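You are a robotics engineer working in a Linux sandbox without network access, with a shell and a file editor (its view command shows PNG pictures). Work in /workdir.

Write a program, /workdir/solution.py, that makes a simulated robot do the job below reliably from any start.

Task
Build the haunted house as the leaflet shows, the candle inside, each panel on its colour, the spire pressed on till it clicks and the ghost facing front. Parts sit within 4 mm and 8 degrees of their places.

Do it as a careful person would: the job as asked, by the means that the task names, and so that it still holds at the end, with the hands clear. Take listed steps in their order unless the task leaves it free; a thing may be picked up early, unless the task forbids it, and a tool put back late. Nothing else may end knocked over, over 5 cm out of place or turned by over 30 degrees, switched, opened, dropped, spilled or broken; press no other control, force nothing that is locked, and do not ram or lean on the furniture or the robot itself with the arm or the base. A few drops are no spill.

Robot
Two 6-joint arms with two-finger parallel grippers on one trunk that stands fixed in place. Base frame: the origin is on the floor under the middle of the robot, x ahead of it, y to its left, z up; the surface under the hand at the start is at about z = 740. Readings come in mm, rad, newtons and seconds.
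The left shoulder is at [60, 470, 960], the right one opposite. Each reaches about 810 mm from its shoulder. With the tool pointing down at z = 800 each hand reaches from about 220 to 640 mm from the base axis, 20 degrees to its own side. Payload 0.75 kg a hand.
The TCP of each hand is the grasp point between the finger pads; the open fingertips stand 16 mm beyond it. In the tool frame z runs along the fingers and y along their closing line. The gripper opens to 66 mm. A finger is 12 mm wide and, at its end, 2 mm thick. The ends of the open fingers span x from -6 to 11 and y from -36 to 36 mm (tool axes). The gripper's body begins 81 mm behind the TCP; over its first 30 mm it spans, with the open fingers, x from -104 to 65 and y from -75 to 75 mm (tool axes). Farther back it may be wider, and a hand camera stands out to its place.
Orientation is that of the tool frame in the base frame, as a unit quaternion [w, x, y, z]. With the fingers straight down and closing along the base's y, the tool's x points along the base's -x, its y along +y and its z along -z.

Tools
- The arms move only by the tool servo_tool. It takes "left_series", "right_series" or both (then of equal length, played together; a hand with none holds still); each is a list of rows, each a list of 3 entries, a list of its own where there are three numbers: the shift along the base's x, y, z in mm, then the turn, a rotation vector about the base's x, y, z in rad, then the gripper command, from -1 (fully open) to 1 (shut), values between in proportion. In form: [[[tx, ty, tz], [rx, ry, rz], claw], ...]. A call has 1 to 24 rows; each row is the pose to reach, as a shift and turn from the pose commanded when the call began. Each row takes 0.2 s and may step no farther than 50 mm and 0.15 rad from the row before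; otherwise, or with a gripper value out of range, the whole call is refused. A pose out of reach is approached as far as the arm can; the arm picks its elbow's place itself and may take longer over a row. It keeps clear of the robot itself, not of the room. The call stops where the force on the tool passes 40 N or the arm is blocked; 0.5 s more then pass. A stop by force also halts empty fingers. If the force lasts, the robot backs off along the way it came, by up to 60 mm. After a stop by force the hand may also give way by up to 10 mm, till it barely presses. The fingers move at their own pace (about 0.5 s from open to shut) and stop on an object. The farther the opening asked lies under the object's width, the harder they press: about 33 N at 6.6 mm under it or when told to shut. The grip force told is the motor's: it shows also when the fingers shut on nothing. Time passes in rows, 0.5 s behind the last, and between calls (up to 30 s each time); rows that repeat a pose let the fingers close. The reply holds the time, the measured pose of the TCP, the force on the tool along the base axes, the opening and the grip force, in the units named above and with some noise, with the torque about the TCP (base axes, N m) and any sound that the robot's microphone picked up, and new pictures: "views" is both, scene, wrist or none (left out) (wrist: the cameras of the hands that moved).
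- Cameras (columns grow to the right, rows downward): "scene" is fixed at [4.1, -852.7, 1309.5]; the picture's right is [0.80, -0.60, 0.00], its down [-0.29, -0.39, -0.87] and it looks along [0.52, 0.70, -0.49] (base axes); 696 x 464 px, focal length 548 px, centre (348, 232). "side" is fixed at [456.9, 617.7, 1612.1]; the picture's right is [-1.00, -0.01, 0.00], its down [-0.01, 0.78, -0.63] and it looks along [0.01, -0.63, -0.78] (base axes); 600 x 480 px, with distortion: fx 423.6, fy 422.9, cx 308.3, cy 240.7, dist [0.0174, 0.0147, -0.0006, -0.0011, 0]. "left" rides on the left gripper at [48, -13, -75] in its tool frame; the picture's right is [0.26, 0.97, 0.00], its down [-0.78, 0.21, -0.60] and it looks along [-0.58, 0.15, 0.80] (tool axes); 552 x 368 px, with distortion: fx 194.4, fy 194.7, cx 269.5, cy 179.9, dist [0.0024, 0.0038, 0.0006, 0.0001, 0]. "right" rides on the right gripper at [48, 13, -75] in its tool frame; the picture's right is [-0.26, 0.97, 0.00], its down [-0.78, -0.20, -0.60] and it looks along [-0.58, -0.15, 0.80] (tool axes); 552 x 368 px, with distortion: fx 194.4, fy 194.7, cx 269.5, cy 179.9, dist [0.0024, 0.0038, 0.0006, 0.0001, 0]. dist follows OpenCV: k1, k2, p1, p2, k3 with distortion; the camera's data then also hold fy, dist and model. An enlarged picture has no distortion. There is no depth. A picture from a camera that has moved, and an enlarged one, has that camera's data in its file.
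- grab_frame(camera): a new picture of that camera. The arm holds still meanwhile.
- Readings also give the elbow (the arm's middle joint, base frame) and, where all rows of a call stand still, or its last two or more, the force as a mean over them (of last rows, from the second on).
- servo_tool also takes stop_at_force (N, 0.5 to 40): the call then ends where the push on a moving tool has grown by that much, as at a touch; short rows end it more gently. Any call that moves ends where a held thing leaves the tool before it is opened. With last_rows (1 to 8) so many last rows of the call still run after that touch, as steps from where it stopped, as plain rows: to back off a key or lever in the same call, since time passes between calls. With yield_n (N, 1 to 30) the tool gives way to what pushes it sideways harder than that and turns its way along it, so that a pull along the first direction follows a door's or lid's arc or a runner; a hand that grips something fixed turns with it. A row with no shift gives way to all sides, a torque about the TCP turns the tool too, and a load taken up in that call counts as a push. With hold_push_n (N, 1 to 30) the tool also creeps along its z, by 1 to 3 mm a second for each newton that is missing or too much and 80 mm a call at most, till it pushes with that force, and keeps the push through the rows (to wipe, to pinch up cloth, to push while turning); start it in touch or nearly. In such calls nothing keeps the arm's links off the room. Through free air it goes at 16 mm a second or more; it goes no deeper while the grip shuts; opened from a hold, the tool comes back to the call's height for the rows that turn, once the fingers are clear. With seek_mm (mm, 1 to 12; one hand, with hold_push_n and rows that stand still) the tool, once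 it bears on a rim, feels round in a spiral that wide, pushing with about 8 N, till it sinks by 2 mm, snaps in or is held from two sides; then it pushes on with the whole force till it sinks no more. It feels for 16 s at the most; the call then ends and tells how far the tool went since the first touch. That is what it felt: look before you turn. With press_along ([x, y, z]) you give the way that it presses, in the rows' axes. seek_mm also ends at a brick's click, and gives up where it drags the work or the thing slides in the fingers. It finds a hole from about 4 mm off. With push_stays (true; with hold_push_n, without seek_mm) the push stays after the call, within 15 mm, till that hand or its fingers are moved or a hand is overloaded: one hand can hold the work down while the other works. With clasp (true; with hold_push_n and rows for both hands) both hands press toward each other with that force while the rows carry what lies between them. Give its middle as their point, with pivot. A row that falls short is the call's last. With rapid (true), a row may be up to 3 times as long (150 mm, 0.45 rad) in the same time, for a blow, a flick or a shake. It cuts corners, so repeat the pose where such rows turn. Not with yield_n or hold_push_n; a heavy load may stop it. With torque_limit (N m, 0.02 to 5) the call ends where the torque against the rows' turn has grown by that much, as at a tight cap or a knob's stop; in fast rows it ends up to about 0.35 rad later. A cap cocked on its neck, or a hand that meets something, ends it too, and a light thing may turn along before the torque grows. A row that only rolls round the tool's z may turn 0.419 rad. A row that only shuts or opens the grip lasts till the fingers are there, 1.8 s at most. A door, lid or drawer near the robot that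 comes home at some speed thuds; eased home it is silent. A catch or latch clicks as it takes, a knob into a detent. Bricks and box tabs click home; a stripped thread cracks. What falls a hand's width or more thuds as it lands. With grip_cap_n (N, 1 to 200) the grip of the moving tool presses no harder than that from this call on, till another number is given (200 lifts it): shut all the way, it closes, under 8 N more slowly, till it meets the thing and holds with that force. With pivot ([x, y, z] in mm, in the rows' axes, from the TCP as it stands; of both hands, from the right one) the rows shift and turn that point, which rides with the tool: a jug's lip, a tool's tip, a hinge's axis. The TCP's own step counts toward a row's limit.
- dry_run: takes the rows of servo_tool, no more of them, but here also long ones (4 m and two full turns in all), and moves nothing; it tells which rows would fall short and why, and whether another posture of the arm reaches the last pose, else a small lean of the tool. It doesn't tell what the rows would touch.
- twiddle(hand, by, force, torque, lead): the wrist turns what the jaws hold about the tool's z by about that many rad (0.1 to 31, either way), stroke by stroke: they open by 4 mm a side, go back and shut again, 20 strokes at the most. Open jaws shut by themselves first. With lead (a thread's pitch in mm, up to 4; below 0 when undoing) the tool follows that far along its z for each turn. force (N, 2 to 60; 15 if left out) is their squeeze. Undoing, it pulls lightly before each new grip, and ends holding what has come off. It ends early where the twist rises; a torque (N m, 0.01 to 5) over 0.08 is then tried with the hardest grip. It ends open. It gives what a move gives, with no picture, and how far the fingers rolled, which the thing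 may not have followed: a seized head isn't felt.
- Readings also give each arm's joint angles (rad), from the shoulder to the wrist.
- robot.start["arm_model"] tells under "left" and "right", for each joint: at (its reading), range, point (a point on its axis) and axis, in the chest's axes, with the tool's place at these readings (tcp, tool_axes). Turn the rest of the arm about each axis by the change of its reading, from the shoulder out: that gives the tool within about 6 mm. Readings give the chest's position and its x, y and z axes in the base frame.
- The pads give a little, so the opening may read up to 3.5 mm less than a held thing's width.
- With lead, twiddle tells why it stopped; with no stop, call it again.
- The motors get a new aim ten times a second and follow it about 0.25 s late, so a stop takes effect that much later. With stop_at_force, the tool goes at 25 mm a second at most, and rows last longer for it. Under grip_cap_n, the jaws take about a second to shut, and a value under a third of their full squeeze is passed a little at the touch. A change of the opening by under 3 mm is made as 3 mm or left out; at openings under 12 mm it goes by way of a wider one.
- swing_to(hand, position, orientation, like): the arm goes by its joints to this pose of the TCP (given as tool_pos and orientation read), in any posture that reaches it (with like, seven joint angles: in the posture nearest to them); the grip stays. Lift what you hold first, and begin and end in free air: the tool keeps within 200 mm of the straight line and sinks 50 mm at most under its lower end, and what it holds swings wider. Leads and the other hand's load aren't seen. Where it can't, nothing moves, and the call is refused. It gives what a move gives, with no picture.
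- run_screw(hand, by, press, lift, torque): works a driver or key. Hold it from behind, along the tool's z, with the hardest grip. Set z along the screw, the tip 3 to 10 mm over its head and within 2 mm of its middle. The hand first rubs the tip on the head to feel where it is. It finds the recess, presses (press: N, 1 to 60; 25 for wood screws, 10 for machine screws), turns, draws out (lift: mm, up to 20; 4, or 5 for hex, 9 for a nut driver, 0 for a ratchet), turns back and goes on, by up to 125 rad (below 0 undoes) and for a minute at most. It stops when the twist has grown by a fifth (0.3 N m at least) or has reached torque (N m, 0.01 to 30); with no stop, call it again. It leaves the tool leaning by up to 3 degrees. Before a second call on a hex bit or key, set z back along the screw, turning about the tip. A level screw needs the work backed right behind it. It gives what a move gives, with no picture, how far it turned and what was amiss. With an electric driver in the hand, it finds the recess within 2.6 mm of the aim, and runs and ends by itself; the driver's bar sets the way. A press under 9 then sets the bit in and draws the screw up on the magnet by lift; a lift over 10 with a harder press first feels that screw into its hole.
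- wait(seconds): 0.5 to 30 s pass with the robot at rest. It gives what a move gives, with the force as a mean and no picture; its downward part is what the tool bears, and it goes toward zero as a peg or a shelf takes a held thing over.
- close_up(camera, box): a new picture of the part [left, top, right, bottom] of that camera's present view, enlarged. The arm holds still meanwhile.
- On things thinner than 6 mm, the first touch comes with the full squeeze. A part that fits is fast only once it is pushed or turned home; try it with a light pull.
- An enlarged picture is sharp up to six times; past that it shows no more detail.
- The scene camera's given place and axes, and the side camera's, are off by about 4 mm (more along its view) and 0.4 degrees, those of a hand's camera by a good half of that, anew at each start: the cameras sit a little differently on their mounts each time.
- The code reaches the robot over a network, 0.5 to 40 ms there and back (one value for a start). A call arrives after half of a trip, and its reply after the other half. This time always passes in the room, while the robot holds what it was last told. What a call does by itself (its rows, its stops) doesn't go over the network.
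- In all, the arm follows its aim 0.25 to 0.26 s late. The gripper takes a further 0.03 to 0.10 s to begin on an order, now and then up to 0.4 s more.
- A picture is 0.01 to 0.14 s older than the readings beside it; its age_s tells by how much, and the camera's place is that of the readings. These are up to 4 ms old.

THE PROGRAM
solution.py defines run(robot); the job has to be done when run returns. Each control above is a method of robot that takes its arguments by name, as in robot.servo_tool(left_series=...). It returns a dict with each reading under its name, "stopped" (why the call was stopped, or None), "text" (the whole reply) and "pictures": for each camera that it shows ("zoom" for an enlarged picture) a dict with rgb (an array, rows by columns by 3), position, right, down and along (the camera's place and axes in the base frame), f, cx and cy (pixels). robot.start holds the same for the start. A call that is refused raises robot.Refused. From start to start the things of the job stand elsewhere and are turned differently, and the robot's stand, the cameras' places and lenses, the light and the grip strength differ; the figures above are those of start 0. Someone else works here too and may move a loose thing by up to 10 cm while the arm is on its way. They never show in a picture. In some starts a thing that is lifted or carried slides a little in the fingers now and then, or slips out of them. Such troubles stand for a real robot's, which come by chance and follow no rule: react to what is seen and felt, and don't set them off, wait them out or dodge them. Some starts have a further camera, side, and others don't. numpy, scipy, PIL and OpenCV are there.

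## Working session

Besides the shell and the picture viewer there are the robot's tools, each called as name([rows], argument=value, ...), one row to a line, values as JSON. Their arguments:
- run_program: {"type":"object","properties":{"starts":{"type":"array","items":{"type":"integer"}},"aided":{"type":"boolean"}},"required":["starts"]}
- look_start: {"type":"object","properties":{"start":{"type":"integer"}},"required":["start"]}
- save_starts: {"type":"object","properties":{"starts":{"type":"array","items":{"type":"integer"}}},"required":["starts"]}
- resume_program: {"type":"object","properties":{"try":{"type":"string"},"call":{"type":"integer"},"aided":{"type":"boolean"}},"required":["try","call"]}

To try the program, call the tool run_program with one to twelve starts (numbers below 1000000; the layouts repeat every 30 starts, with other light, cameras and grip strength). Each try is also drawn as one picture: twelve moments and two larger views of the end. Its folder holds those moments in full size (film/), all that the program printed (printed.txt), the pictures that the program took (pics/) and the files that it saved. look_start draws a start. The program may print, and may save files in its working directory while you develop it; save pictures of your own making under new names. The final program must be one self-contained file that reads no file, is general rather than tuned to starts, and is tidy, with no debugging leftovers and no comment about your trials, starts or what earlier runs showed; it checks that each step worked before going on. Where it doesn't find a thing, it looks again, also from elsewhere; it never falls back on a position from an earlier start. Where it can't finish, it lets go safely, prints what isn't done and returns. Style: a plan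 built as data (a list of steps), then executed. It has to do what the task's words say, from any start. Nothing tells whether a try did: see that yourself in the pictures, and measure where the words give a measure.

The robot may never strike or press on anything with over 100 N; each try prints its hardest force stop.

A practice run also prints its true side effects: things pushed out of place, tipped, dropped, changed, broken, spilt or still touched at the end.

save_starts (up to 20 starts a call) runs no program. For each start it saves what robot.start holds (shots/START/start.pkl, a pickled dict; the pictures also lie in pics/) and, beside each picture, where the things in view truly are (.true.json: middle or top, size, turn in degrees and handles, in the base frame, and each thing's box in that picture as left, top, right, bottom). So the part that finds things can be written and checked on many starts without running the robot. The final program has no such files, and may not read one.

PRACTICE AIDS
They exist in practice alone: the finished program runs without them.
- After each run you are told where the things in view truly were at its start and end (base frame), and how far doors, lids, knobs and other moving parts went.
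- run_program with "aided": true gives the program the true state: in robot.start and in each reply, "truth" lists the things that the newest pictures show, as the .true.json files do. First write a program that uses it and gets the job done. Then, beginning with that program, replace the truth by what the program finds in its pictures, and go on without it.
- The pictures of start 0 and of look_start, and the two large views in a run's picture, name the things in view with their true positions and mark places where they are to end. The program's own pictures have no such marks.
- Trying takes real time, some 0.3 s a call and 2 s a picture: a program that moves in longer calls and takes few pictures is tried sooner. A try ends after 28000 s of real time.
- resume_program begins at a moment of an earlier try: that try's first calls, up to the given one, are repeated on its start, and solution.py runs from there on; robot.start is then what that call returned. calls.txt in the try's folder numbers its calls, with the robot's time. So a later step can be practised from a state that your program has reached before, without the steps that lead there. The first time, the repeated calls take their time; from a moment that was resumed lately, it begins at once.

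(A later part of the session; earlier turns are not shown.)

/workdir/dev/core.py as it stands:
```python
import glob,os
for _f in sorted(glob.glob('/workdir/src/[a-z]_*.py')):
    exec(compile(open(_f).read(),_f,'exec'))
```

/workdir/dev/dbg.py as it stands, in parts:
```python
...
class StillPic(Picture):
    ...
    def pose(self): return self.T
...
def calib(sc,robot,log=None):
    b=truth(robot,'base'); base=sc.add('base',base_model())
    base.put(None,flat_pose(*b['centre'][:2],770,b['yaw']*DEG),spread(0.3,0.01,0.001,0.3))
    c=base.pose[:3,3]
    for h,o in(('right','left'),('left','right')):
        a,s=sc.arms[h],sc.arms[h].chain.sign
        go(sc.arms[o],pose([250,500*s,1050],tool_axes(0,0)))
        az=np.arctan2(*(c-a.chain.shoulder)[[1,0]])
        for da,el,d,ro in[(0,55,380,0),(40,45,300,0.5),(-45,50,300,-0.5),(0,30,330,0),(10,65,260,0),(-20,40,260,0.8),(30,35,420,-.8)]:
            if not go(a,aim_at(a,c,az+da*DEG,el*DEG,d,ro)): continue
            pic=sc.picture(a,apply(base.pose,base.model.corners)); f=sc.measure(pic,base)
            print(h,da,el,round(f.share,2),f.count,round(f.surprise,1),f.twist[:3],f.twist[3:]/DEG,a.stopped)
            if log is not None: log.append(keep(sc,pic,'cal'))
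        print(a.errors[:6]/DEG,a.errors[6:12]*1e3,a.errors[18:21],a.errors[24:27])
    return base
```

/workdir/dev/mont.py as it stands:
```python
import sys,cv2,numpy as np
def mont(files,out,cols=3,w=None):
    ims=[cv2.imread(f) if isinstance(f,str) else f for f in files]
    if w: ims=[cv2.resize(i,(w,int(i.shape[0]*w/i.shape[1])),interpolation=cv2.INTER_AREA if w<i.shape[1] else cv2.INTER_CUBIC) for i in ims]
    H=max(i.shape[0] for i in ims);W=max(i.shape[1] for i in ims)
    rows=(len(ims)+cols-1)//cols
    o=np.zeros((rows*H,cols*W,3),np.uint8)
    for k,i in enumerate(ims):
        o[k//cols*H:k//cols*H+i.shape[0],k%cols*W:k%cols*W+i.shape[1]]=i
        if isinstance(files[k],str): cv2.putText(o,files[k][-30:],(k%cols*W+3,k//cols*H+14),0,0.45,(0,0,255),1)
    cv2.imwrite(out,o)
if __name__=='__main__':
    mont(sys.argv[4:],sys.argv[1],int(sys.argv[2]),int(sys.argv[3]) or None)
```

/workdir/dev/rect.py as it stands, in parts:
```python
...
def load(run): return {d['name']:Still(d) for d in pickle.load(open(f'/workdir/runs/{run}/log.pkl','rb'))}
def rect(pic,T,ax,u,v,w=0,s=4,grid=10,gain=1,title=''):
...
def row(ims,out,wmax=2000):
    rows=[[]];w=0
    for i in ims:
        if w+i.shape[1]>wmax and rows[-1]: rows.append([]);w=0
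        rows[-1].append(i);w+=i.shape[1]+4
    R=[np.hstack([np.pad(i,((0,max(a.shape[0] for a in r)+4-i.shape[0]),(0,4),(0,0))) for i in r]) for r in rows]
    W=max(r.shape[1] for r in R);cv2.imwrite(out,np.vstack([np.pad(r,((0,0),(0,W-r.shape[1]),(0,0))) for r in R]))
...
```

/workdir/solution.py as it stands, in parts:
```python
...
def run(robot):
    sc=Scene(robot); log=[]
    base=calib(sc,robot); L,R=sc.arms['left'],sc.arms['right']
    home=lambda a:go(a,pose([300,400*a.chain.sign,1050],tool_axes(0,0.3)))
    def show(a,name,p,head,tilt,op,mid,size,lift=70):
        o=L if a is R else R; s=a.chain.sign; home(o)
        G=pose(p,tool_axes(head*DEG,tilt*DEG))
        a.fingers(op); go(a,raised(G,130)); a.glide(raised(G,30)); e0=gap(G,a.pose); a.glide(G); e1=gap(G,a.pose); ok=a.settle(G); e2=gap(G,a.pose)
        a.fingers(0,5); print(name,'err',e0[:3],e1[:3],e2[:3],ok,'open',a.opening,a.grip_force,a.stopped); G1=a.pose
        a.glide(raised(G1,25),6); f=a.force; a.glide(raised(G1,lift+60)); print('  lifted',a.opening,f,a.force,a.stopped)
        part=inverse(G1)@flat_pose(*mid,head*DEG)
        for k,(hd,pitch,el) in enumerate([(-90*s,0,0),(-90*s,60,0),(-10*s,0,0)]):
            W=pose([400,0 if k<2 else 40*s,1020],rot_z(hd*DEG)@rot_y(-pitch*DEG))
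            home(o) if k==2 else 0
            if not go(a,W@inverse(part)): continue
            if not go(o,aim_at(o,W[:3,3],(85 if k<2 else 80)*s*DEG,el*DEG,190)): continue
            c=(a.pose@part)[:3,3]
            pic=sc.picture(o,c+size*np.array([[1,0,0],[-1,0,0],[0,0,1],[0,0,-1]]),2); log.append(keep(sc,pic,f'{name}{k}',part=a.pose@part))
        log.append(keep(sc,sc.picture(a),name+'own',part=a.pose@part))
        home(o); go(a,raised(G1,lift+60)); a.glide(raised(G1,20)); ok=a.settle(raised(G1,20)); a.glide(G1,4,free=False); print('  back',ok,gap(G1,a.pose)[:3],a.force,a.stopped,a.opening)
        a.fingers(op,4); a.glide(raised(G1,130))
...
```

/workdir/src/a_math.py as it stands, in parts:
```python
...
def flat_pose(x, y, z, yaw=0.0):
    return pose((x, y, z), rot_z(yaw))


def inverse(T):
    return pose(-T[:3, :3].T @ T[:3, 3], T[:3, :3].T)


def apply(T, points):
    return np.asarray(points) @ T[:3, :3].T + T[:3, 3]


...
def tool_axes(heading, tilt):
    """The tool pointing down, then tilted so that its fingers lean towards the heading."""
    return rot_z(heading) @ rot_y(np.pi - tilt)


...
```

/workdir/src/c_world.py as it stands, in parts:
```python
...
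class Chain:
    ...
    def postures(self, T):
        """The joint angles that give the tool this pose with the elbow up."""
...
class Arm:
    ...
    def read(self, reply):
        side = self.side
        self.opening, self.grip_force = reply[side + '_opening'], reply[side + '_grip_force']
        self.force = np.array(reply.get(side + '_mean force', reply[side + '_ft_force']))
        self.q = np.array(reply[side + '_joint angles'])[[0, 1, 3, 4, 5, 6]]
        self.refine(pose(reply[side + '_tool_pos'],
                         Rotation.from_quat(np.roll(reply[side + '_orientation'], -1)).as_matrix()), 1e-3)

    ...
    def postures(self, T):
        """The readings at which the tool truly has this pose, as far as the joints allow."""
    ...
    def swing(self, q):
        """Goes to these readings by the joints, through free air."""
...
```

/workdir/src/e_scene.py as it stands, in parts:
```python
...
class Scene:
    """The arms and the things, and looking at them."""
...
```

run_program(starts=[0], aided=true)

```text
start 0: the program crashed; ended at 43 s after 33 calls; force stops 0; side effects: none; picture: runs/010_start0/film.png
truly, at the start (base frame, mm): haunted house base middle [445.0, -40.0, 761.0], turned -25.0 degrees; battery candle middle [304.0, 161.0, 767.0], turned -84.0 degrees; corner post middle [587.0, -282.0, 810.0], turned -89.0 degrees; corner post middle [588.0, -340.0, 810.0], turned -89.0 degrees; corner post middle [590.0, -398.0, 810.0], turned -89.0 degrees; corner post middle [591.0, -456.0, 810.0], turned -89.0 degrees; door panel middle [546.0, 362.0, 795.0], turned -91.0 degrees; bat panel middle [450.0, 364.0, 795.0], turned -91.0 degrees; cat panel middle [594.0, 362.0, 795.0], turned -91.0 degrees; web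 panel middle [498.0, 363.0, 795.0], turned -91.0 degrees; ceiling plate middle [331.0, 291.0, 784.0], turned -96.0 degrees; house roof middle [353.0, -418.0, 775.0], turned 167.0 degrees; bare tree middle [595.0, 238.0, 811.0], turned -91.0 degrees; little ghost middle [579.0, -542.0, 773.0], turned -34.0 degrees; picket fence middle [451.0, 240.0, 773.0], turned -91.0 degrees; picket fence middle [523.0, 239.0, 773.0], turned -91.0 degrees
truly, at the end (base frame, mm): haunted house base middle [445.0, -40.0, 761.0], turned -25.0 degrees; battery candle middle [304.0, 161.0, 767.0], turned -84.0 degrees; corner post middle [587.0, -282.0, 810.0], turned -89.0 degrees; corner post middle [588.0, -340.0, 810.0], turned -89.0 degrees; corner post middle [590.0, -398.0, 810.0], turned -89.0 degrees; corner post middle [591.0, -456.0, 810.0], turned -89.0 degrees; door panel middle [546.0, 362.0, 795.0], turned -91.0 degrees; bat panel middle [450.0, 364.0, 795.0], turned -91.0 degrees; cat panel middle [594.0, 362.0, 795.0], turned -91.0 degrees; web panel middle [498.0, 363.0, 795.0], turned -91.0 degrees; ceiling plate middle [331.0, 291.0, 784.0], turned -96.0 degrees; house roof middle [353.0, -418.0, 775.0], turned 167.0 degrees; bare tree middle [595.0, 238.0, 811.0], turned -91.0 degrees; little ghost middle [579.0, -542.0, 773.0], turned -34.0 degrees; picket fence middle [451.0, 240.0, 773.0], turned -91.0 degrees; picket fence middle [523.0, 239.0, 773.0], turned -91.0 degrees
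right 0 55 0.94 658 5.2 [14.34 -8.7  -7.23] [-2.47 -3.83  1.4 ] None
right 40 45 0.91 639 1.4 [ 0.05 -0.94 -0.22] [-0.32 -0.13 -0.17] None
right -45 50 0.91 634 0.8 [ 0.4   0.62 -0.38] [0.1  0.07 0.08] None
right 0 30 0.82 573 1.7 [ 0.48  0.91 -0.34] [0.06 0.02 0.13] None
right 10 65 0.93 652 0.3 [-0.09 -0.34 -0.03] [-0.09 -0.04 -0.02] None
right -20 40 0.96 673 1.3 [-1.56  0.39  0.18] [-0.05  0.04  0.05] None
right 30 35 0.88 618 0.8 [0.02 0.41 0.03] [-0.09 -0.05  0.03] None
[-1.32  0.03 -0.26  4.62 -0.34 -0.77] [ 0.   -0.1  -0.39  0.77 -0.18 -0.08] [-1.77 -4.68 -2.71] [-0.82  1.67 -0.32]
left 0 55 0.92 642 5.8 [-11.78   9.9   -7.4 ] [ 0.18  2.8  -0.82] None
left 40 45 0.99 659 2.2 [ 0.26 -1.27  2.72] [-0.31 -0.5  -0.18] None
left -45 50 1.0 697 2.1 [ 0.4  -1.52  1.28] [-0.17  0.18 -0.08] None
left 0 30 0.96 675 7.0 [ 0.08 -0.89 -1.87] [-0.12 -0.19  0.03] None
left 10 65 1.0 699 1.3 [-0.62  0.36 -0.93] [ 0.1   0.12 -0.03] None
left -20 40 0.97 518 1.2 [-0.27  0.36  0.36] [ 0.1   0.09 -0.03] None
left 30 35 0.96 600 2.0 [-1.35 -0.28 -0.43] [-0.07  0.09 -0.09] None
[ 0.63  0.17 -0.12 -1.44 -2.89  1.45] [ 0.    0.25  0.07  1.21  0.73 -0.06] [-9.16  1.47  0.75] [-2.53 -0.76  0.42]
unreachable left [ 300. -400. 1050.]
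Traceback (most recent call last):
  File "solution.py", line 24, in run
    show(R,'post',[591,-456,845],1,45,46,[591,-456,810],70)
    ~~~~^^^^^^^^^^^^^^^^^^^^^^^^^^^^^^^^^^^^^^^^^^^^^^^^^^^
  File "solution.py", line 10, in show
    a.fingers(op); go(a,raised(G,130)); a.glide(raised(G,30)); e0=gap(G,a.pose); a.glide(G); e1=gap(G,a.pose); ok=a.settle(G); e2=gap(G,a.pose)
                                                                                 ~~~~~~~^^^
  File "/workdir/src/c_world.py", line 317, in glide
    raise Trouble(f'the {self.side} arm cannot follow its line')
core.Trouble: the right arm cannot follow its line
```

```bash
cd /workdir && python - <<'E'
import sys; sys.path.insert(0,'dev')
from dbg import *
st=pickle.load(open('shots/0/start.pkl','rb'))
class Rb: start=st
sc=Scene(Rb); R=sc.arms['right']; print(R.chain.sign,R.chain.limits)
for t in (0,15,30,45,60):
    print(t,[R.postures(pose([591,-456,z],tool_axes(DEG,t*DEG)))[:1] for z in(845,975)])
E
sed -i 's/400\*a.chain.sign/-400*a.chain.sign/; s/s=a.chain.sign; home/s=-a.chain.sign; home/; s/\[591,-456,845\],1,45/[591,-456,852],1,20/' solution.py
sed -i "s/            print(h,da,el,round/            if 0: print(h,da,el,round/" dev/dbg.py
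```

```text
1.0 [[-3.05  3.05]
 [-1.82  1.22]
 [ 0.03  3.11]
 [-3.05  3.05]
 [-1.83  2.2 ]
 [-3.05  3.05]]
0 [[array([ 0.03,  0.74,  1.15, -0.  ,  1.25,  0.01])], [array([ 0.03,  0.66,  0.86, -0.  ,  1.62,  0.01])]]
15 [[array([ 0.03,  0.58,  1.48, -0.  ,  0.82,  0.01])], [array([ 0.03,  0.44,  1.26, -0.  ,  1.18,  0.01])]]
30 [[array([ 0.03,  0.48,  1.74, -0.01,  0.4 ,  0.02])], [array([ 0.03,  0.29,  1.56, -0.01,  0.77,  0.02])]]
45 [[array([ 0.03,  0.45,  1.94, -2.85,  0.03,  2.86])], [array([ 0.03,  0.2 ,  1.81, -0.02,  0.35,  0.03])]]
60 [[array([ 0.03,  0.49,  2.07,  0.03, -0.47, -0.02])], [array([ 0.03,  0.18,  2.  ,  0.14, -0.08, -0.14])]]
```

run_program(starts=[0], aided=true)

```text
start 0: the program crashed; ended at 56 s after 41 calls; force stops 0; side effects: house post is still touched; picture: runs/011_start0/film.png
truly, at the start (base frame, mm): haunted house base middle [445.0, -40.0, 761.0], turned -25.0 degrees; battery candle middle [304.0, 161.0, 767.0], turned -84.0 degrees; corner post middle [587.0, -282.0, 810.0], turned -89.0 degrees; corner post middle [588.0, -340.0, 810.0], turned -89.0 degrees; corner post middle [590.0, -398.0, 810.0], turned -89.0 degrees; corner post middle [591.0, -456.0, 810.0], turned -89.0 degrees; door panel middle [546.0, 362.0, 795.0], turned -91.0 degrees; bat panel middle [450.0, 364.0, 795.0], turned -91.0 degrees; cat panel middle [594.0, 362.0, 795.0], turned -91.0 degrees; web panel middle [498.0, 363.0, 795.0], turned -91.0 degrees; ceiling plate middle [331.0, 291.0, 784.0], turned -96.0 degrees; house roof middle [353.0, -418.0, 775.0], turned 167.0 degrees; bare tree middle [595.0, 238.0, 811.0], turned -91.0 degrees; little ghost middle [579.0, -542.0, 773.0], turned -34.0 degrees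; picket fence middle [451.0, 240.0, 773.0], turned -91.0 degrees; picket fence middle [523.0, 239.0, 773.0], turned -91.0 degrees
truly, at the end (base frame, mm): haunted house base middle [445.0, -40.0, 761.0], turned -25.0 degrees; battery candle middle [304.0, 161.0, 767.0], turned -84.0 degrees; corner post middle [587.0, -282.0, 810.0], turned -89.0 degrees; corner post middle [588.0, -340.0, 810.0], turned -89.0 degrees; corner post middle [590.0, -398.0, 810.0], turned -89.0 degrees; corner post middle [591.0, -457.0, 939.0], turned -89.0 degrees; door panel middle [546.0, 362.0, 795.0], turned -91.0 degrees; bat panel middle [450.0, 364.0, 795.0], turned -91.0 degrees; cat panel middle [594.0, 362.0, 795.0], turned -91.0 degrees; web panel middle [498.0, 363.0, 795.0], turned -91.0 degrees; ceiling plate middle [331.0, 291.0, 784.0], turned -96.0 degrees; house roof middle [353.0, -418.0, 775.0], turned 167.0 degrees; bare tree middle [595.0, 238.0, 811.0], turned -91.0 degrees; little ghost middle [579.0, -542.0, 773.0], turned -34.0 degrees; picket fence middle [451.0, 240.0, 773.0], turned -91.0 degrees; picket fence middle [523.0, 239.0, 773.0], turned -91.0 degrees
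[-1.31 -0.03 -0.21  4.66 -0.35 -0.77] [ 0.   -0.09 -0.33  1.56  0.34 -0.09] [-1.5  -4.54 -2.6 ] [-0.83  1.52 -0.3 ]
[ 0.65  0.22 -0.09 -1.45 -2.88  1.47] [ 0.    0.14  0.02  0.26  0.14 -0.05] [-8.96  1.47  0.4 ] [-2.6  -0.59  0.34]
post err [-1.68  0.35 28.82] [-0.42  0.13 -2.02] [-0.13  0.21  0.48] True open 19.2 32.9 None
  lifted 19.2 [-0.6  0.2 -3.1] [-0.5  0.9 -1.9] None
unreachable right [ 399.68   -0.03 1062.17]
Traceback (most recent call last):
  File "solution.py", line 24, in run
    show(R,'post',[591,-456,852],1,20,46,[591,-456,810],70)
    ~~~~^^^^^^^^^^^^^^^^^^^^^^^^^^^^^^^^^^^^^^^^^^^^^^^^^^^
  File "solution.py", line 17, in show
    if not go(a,W@inverse(part)): continue
           ~~^^^^^^^^^^^^^^^^^^^
  File "/workdir/dev/dbg.py", line 41, in go
    q=min(P,key=lambda q:abs(q[3])+0.3*abs(q[5])); arm.swing(q)
                                                   ~~~~~~~~~^^^
  File "/workdir/src/c_world.py", line 249, in swing
    reply = self.robot.swing_to(hand=self.side, position=T[:3, 3].tolist(), like=np.insert(aim, 2, 0).tolist(),
Refused: it found no way there; nothing moved
```

```bash
cd /workdir && python - <<'E'
import re
s=open('dev/dbg.py').read()
s=s.replace("q=min(P,key=lambda q:abs(q[3])+0.3*abs(q[5])); arm.swing(q)","q=min(P,key=lambda q:abs(q[3])+0.3*abs(q[5]))\n    try: arm.swing(q)\n    except arm.robot.Refused as e: print('refused',arm.side,T[:3,3],arm.q,q,e); return False")
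open('dev/dbg.py','w').write(s)
s=open('solution.py').read()
s=s.replace("[(-90*s,0,0),(-90*s,60,0),(-10*s,0,0)]","[(-90*s,0,0),(-90*s,45,-10),(0,0,0)]").replace("W=pose([400,0 if k<2 else 40*s,1020]","W=pose([360,30*s if k<2 else 70*s,980]").replace("(85 if k<2 else 80)*s*DEG","90*s*DEG")
open('solution.py','w').write(s)
E
```

```text
(no output)
```

run_program(starts=[0], aided=true)

```text
start 0: the program ran to its end; ended at 540 s after 326 calls; force stops 0; side effects: none; picture: runs/012_start0/film.png
truly, at the start (base frame, mm): haunted house base middle [445.0, -40.0, 761.0], turned -25.0 degrees; battery candle middle [304.0, 161.0, 767.0], turned -84.0 degrees; corner post middle [587.0, -282.0, 810.0], turned -89.0 degrees; corner post middle [588.0, -340.0, 810.0], turned -89.0 degrees; corner post middle [590.0, -398.0, 810.0], turned -89.0 degrees; corner post middle [591.0, -456.0, 810.0], turned -89.0 degrees; door panel middle [546.0, 362.0, 795.0], turned -91.0 degrees; bat panel middle [450.0, 364.0, 795.0], turned -91.0 degrees; cat panel middle [594.0, 362.0, 795.0], turned -91.0 degrees; web panel middle [498.0, 363.0, 795.0], turned -91.0 degrees; ceiling plate middle [331.0, 291.0, 784.0], turned -96.0 degrees; house roof middle [353.0, -418.0, 775.0], turned 167.0 degrees; bare tree middle [595.0, 238.0, 811.0], turned -91.0 degrees; little ghost middle [579.0, -542.0, 773.0], turned -34.0 degrees; picket fence middle [451.0, 240.0, 773.0], turned -91.0 degrees; picket fence middle [523.0, 239.0, 773.0], turned -91.0 degrees
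truly, at the end (base frame, mm): haunted house base middle [445.0, -40.0, 761.0], turned -25.0 degrees; battery candle middle [303.0, 158.0, 767.0], turned -84.0 degrees; corner post middle [587.0, -281.0, 810.0], turned -89.0 degrees; corner post middle [588.0, -339.0, 810.0], turned -89.0 degrees; corner post middle [589.0, -397.0, 810.0], turned -89.0 degrees; corner post middle [590.0, -455.0, 810.0], turned -89.0 degrees; door panel middle [545.0, 362.0, 795.0], turned -91.0 degrees; bat panel middle [452.0, 365.0, 795.0], turned -91.0 degrees; cat panel middle [593.0, 362.0, 795.0], turned -91.0 degrees; web panel middle [497.0, 363.0, 795.0], turned -91.0 degrees; ceiling plate middle [330.0, 289.0, 784.0], turned -96.0 degrees; house roof middle [353.0, -418.0, 775.0], turned 167.0 degrees; bare tree middle [595.0, 237.0, 811.0], turned -91.0 degrees; little ghost middle [577.0, -543.0, 773.0], turned -31.0 degrees; picket fence middle [450.0, 240.0, 773.0], turned -91.0 degrees; picket fence middle [522.0, 239.0, 773.0], turned -91.0 degrees
n 26.9 32.6 None
  lifted 26.9 [-0.3  0.  -2.7] [-0.5  0.2 -2.4] None
refused right [359.84 -40.74 992.45] [ 0.88  0.37  1.38  0.31  1.04 -0.84] [ 0.7   0.31  1.92 -1.44 -0.88  0.94] it found no way there; nothing moved
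  back False [-0.29 -0.4   1.39] [1.1 0.3 1.6] None 26.6
spire err [-0.53 -0.74 30.45] [1.44 0.41 4.47] [3.12 0.69 3.98] False open 21.3 33.1 None
  lifted 21.3 [ 0.  -0.6 -3.1] [-1.2 -0.1 -2.3] None
refused right [363.5  -71.26 981.08] [ 0.74  0.32  1.83  1.44  0.77 -1.93] [ 1.07  0.39  1.33 -0.41  1.26  1.14] it found no way there; nothing moved
  back True [-0.78 -0.25  0.05] [-3.8 -2.1 11.6] None 21.3
pump err [-2.38  0.12 25.79] [-2.73 -1.28 -3.26] [ 0.25 -0.27 -0.25] True open 40.2 32.7 None
  lifted 40.2 [ 0.1 -0.5 -2.9] [-0.5 -0.4 -2.7] None
  back True [0.53 0.04 0.33] [0.  0.8 3.8] None 40.2
roof err [-0.26  0.23 28.3 ] [ 0.26 -0.2  -0.21] [ 0.26 -0.2  -0.21] True open 31.1 32.8 None
  lifted 31.1 [ 0.  -0.4 -4.2] [ 0.8 -0.8 -3.1] None
  back True [-0.01  0.09  0.56] [0.1 0.5 3.4] None 31.1
cand err [-0.65 -0.37 30.26] [-1.43  1.9   0.19] [-0.9  -1.81  0.03] False open 36.0 32.4 None
  lifted 36.0 [ 0.  -0.5 -3. ] [-1.7 -0.8 -2.6] None
  back True [-0.4  -0.11 -0.81] [ 0.5 -0.5  1.3] None 36.0
fence err [ 0.49 -0.11 31.46] [ 0.1  -1.03 -0.64] [-0.5  -0.57  0.2 ] False open 5.2 32.8 None
  lifted 5.2 [ 0.1  0.2 -2.2] [-0.4 -0.2 -2. ] None
refused left [359.69  42.26 992.78] [ 0.84  0.4   1.29  0.34  1.18 -0.83] [ 0.65  0.29  1.88 -1.48 -0.79  1.04] it found no way there; nothing moved
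  back True [-0.33 -0.04  0.86] [0.5 1.  2.2] None 5.2
panel err [-0.67  0.37 29.93] [-0.62 -0.27 -0.42] [ 0.9  -0.3   0.19] False open 2.8 32.4 None
  lifted 2.8 [-1.3  0.3 -2. ] [-0.7 -0.7 -3. ] None
  back True [ 0.82 -0.41  1.48] [1.  0.4 1.2] None 2.8
tree err [-0.68 -0.44 31.32] [-0.24 -0.42  1.16] [-0.24 -0.42  1.16] True open 5.2 33.2 None
  lifted 5.2 [-1.2  1.1 -1.7] [-3.6  0.2 -3.2] None
refused left [ 360.86   53.95 1004.4 ] [ 0.82  0.36  1.33  0.43  1.13 -0.88] [ 0.62  0.28  1.93 -1.37 -0.87  0.94] it found no way there; nothing moved
  back False [ 0.33 -0.61  3.04] [0.8 0.2 1.2] None 5.2
ceil err [ 0.94 -2.07 31.48] [ 0.61 -0.87  2.4 ] [ 0.33  0.17 -0.75] True open 15.0 32.3 None
  lifted 15.0 [-1.1  0.1 -3.2] [ 0.6  0.8 -3. ] None
refused left [360.3   37.15 986.96] [ 0.87  0.45  1.21  0.26  1.26 -0.77] [ 0.68  0.29  1.83 -1.62 -0.73  1.18] it found no way there; nothing moved
  back True [-0.12 -0.61  0.49] [-0.8  0.1  3.4] None 15.0
```

```bash
cd /workdir/runs/012_start0 && head -8 printed.txt && ls *.png | tr '\n' ' ' && python ../../dev/mont.py ../../v/a.png 4 480 post0.png post1.png post2.png postown.png ghost0.png ghost2.png spire0.png spire1.png pump0.png pump1.png roof0.png roof1.png cand0.png cand1.png fence2.png panel2.png tree2.png ceil0.png ceil2.png panelown.png
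```

```text
[-1.32  0.05 -0.27  4.62 -0.33 -0.79] [ 0.   -0.11 -0.39  0.8  -0.16 -0.04] [-1.88 -4.68 -2.73] [-0.86  1.72 -0.33]
[ 0.64  0.36 -0.23 -1.44 -2.86  1.48] [ 0.    0.09 -0.02  0.74  0.55 -0.08] [-9.33  2.01  0.86] [-2.59 -0.54  0.53]
post err [-1.65 -0.17 29.5 ] [-0.32 -0.56 -0.98] [-0.    0.38  0.91] True open 19.2 32.9 None
  lifted 19.2 [-0.4 -0.1 -2.5] [-1.  -0.3 -2.8] None
  back True [-0.53  0.63  0.96] [ 0.5 -0.8  2.5] None 19.2
ghost err [ 0.52  0.03 31.37] [ 0.52 -1.02  0.17] [1.53 0.26 1.46] False open 26.9 32.6 None
  lifted 26.9 [-0.3  0.  -2.7] [-0.5  0.2 -2.4] None
refused right [359.84 -40.74 992.45] [ 0.88  0.37  1.38  0.31  1.04 -0.84] [ 0.7   0.31  1.92 -1.44 -0.88  0.94] it found no way there; nothing moved
cand0.png cand1.png cand2.png candown.png ceil0.png ceil2.png ceilown.png fence0.png fence2.png fenceown.png film.png ghost0.png ghost2.png ghostown.png panel0.png panel1.png panel2.png panelown.png post0.png post1.png post2.png postown.png pump0.png pump1.png pump2.png pumpown.png roof0.png roof1.png roof2.png roofown.png spire0.png spire1.png spireown.png tree0.png tree2.png treeown.png 
```

View /workdir/v/a.png

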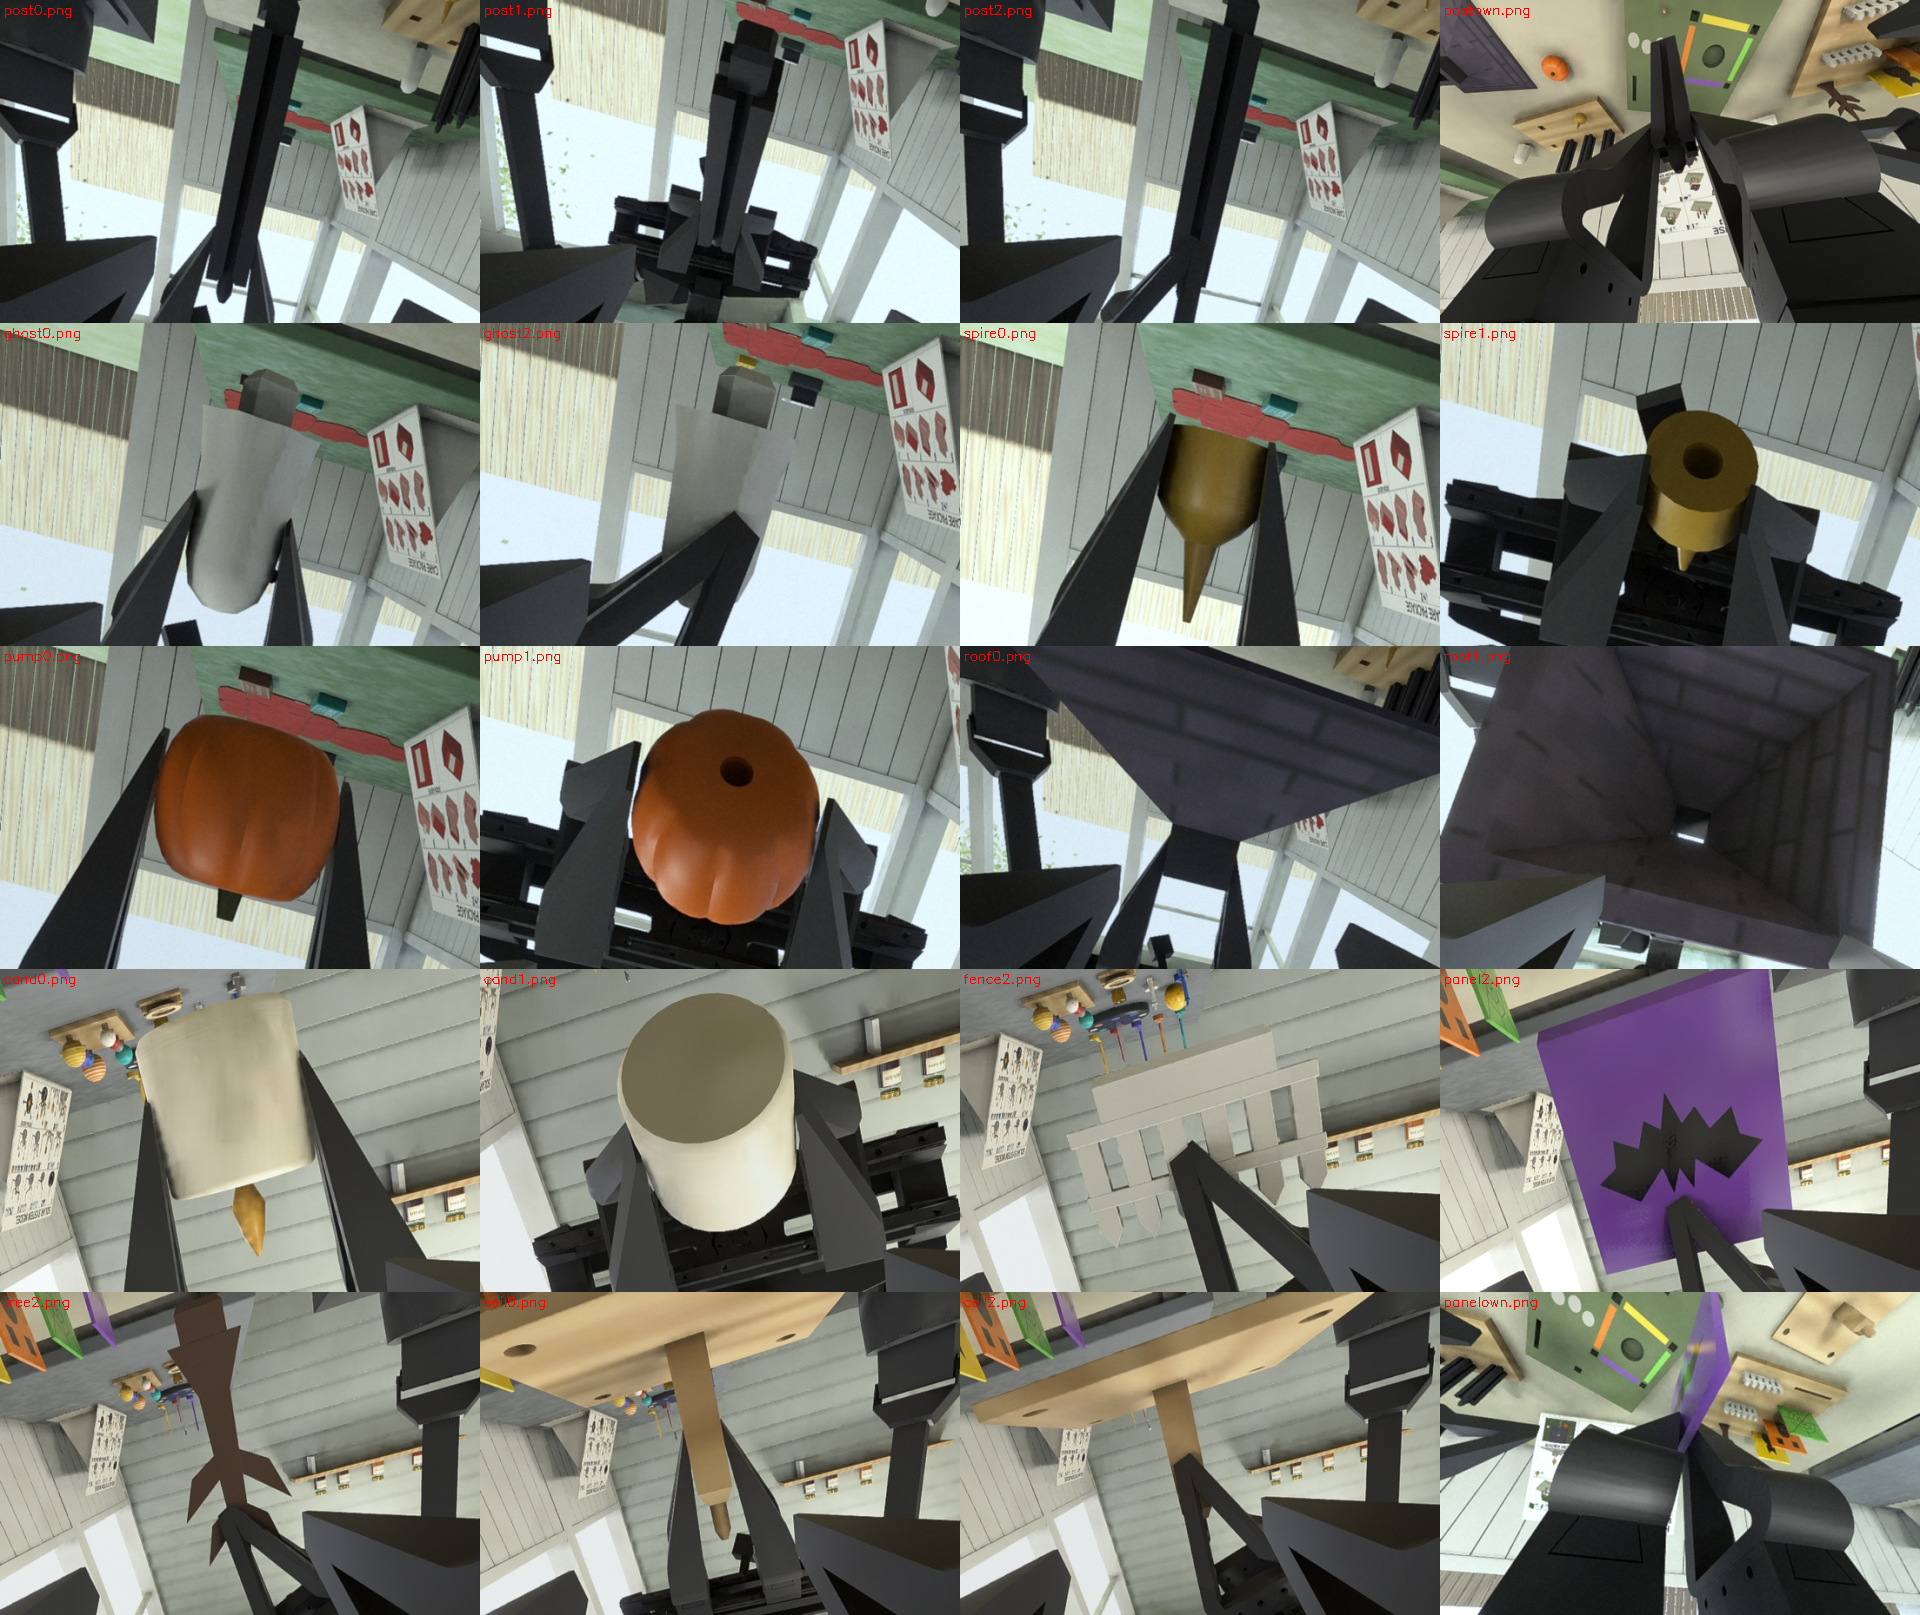

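```bash
cd /workdir/dev && cat > t12.py <<'E'
from rect import *
P=load('012_start0');ims=[]
def R(n,ax,u,v,w,s,g=5,gain=1.3):
    p=P[n];print(n,apply(inverse(p.d['part']),p.pose[:3,3]),end=';');ims.append(rect(p,p.d['part'],ax,u,v,w=w,s=s,grid=g,gain=gain,title=n))
R('post0','yz',(-20,20),(-70,70),10,7,gain=2.2)
R('ghost0','yz',(-22,22),(-38,38),0,9)
R('spire0','yz',(-20,20),(-25,30),0,10,gain=1.6)
R('pump0','yz',(-28,28),(-25,28),0,9)
R('cand0','yz',(-25,25),(-32,32),0,8)
R('fence2','xz',(-45,45),(-32,32),3,7)
R('tree2','xz',(-30,30),(-70,70),3,5)
R('ceil0','yz',(-18,18),(-48,50),0,7)
R('panel2','xz',(-50,50),(-55,55),2,5)
row(ims,'../v/a.png')
E
python t12.py
```

```text
post0 [191.85   1.86   1.49];ghost0 [191.97   1.32   3.21];spire0 [190.83   2.36  11.46];pump0 [191.85   2.21   5.25];cand0 [190.45   1.27   2.23];fence2 [   3.27 -193.66  -17.72];tree2 [   3.8  -194.87  -12.66];ceil0 [190.84   2.04   4.16];panel2 [   2.91 -190.07   -0.47];
```

View /workdir/v/a.png

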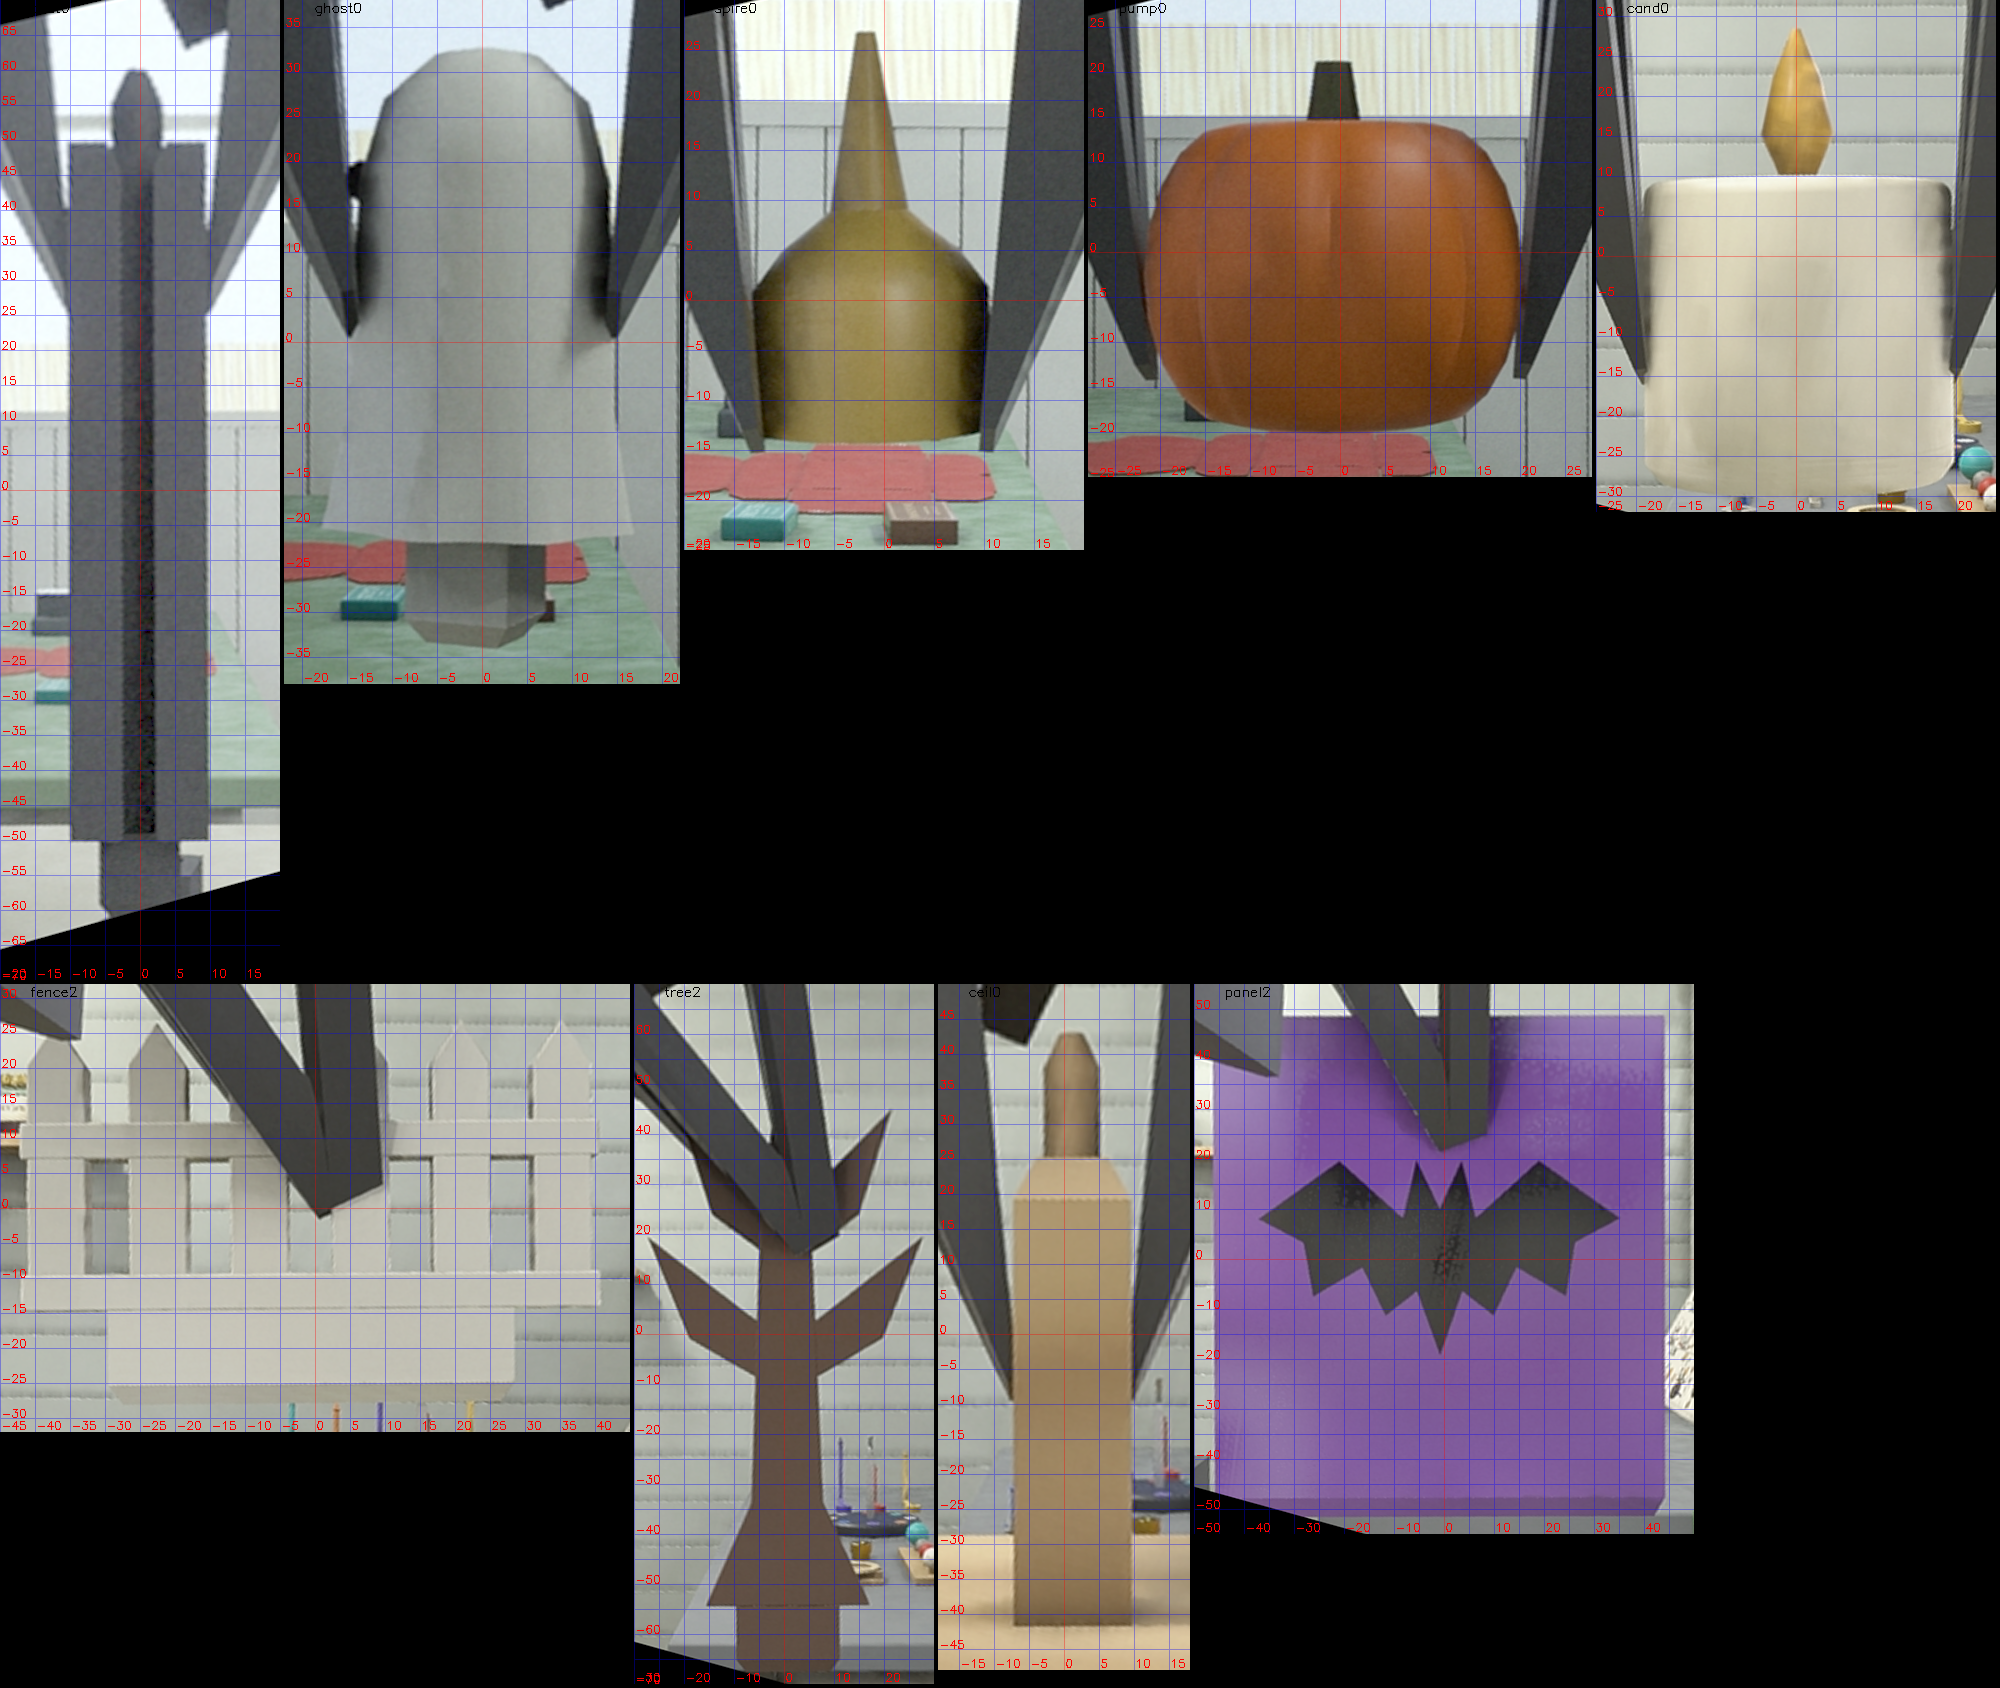

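```bash
cd /workdir/dev && cat > t12.py <<'E'
from rect import *
P=load('012_start0');ims=[]
def R(n,ax,u,v,w,s,g=5,gain=1.3,T=None):
    p=P[n];T=p.d['part'] if T is None else T;ims.append(rect(p,T,ax,u,v,w=w,s=s,grid=g,gain=gain,title=n))
R('spire1','xy',(-16,16),(-16,16),-13.5,10,gain=1.8)
R('pump1','xy',(-22,22),(-22,22),-19,8,gain=1.8)
R('roof1','xy',(-80,80),(-80,80),-35,3.2,10,gain=2.2)
R('roof0','yz',(-80,80),(-40,40),16,4,gain=2)
R('post1','xy',(-14,14),(-14,14),-63,11,2,gain=2.5)
R('ceil2','xz',(-75,75),(-60,-25),-65,4,5)
P=load('009_start0')
R('ptop2','xy',(-16,16),(-16,16),0,12,2,gain=2.5,T=flat_pose(591,-456,860,-89*DEG))
R('roof0','xy',(-25,25),(-25,25),0,8,5,gain=2.5,T=flat_pose(353,-418,810,167*DEG))
R('ceil0','xy',(-70,70),(-70,70),0,4,10,T=flat_pose(331,291,745,-96*DEG))
R('ghost1','xz',(-22,22),(0,75),-13,7,5,T=flat_pose(579,-542,740,-34*DEG))
R('rackR0','xy',(-130,130),(-110,40),0,3,10,T=flat_pose(589,-369,760,-89*DEG))
row(ims,'../v/a.png')
E
python t12.py
```

```text
(no output)
```

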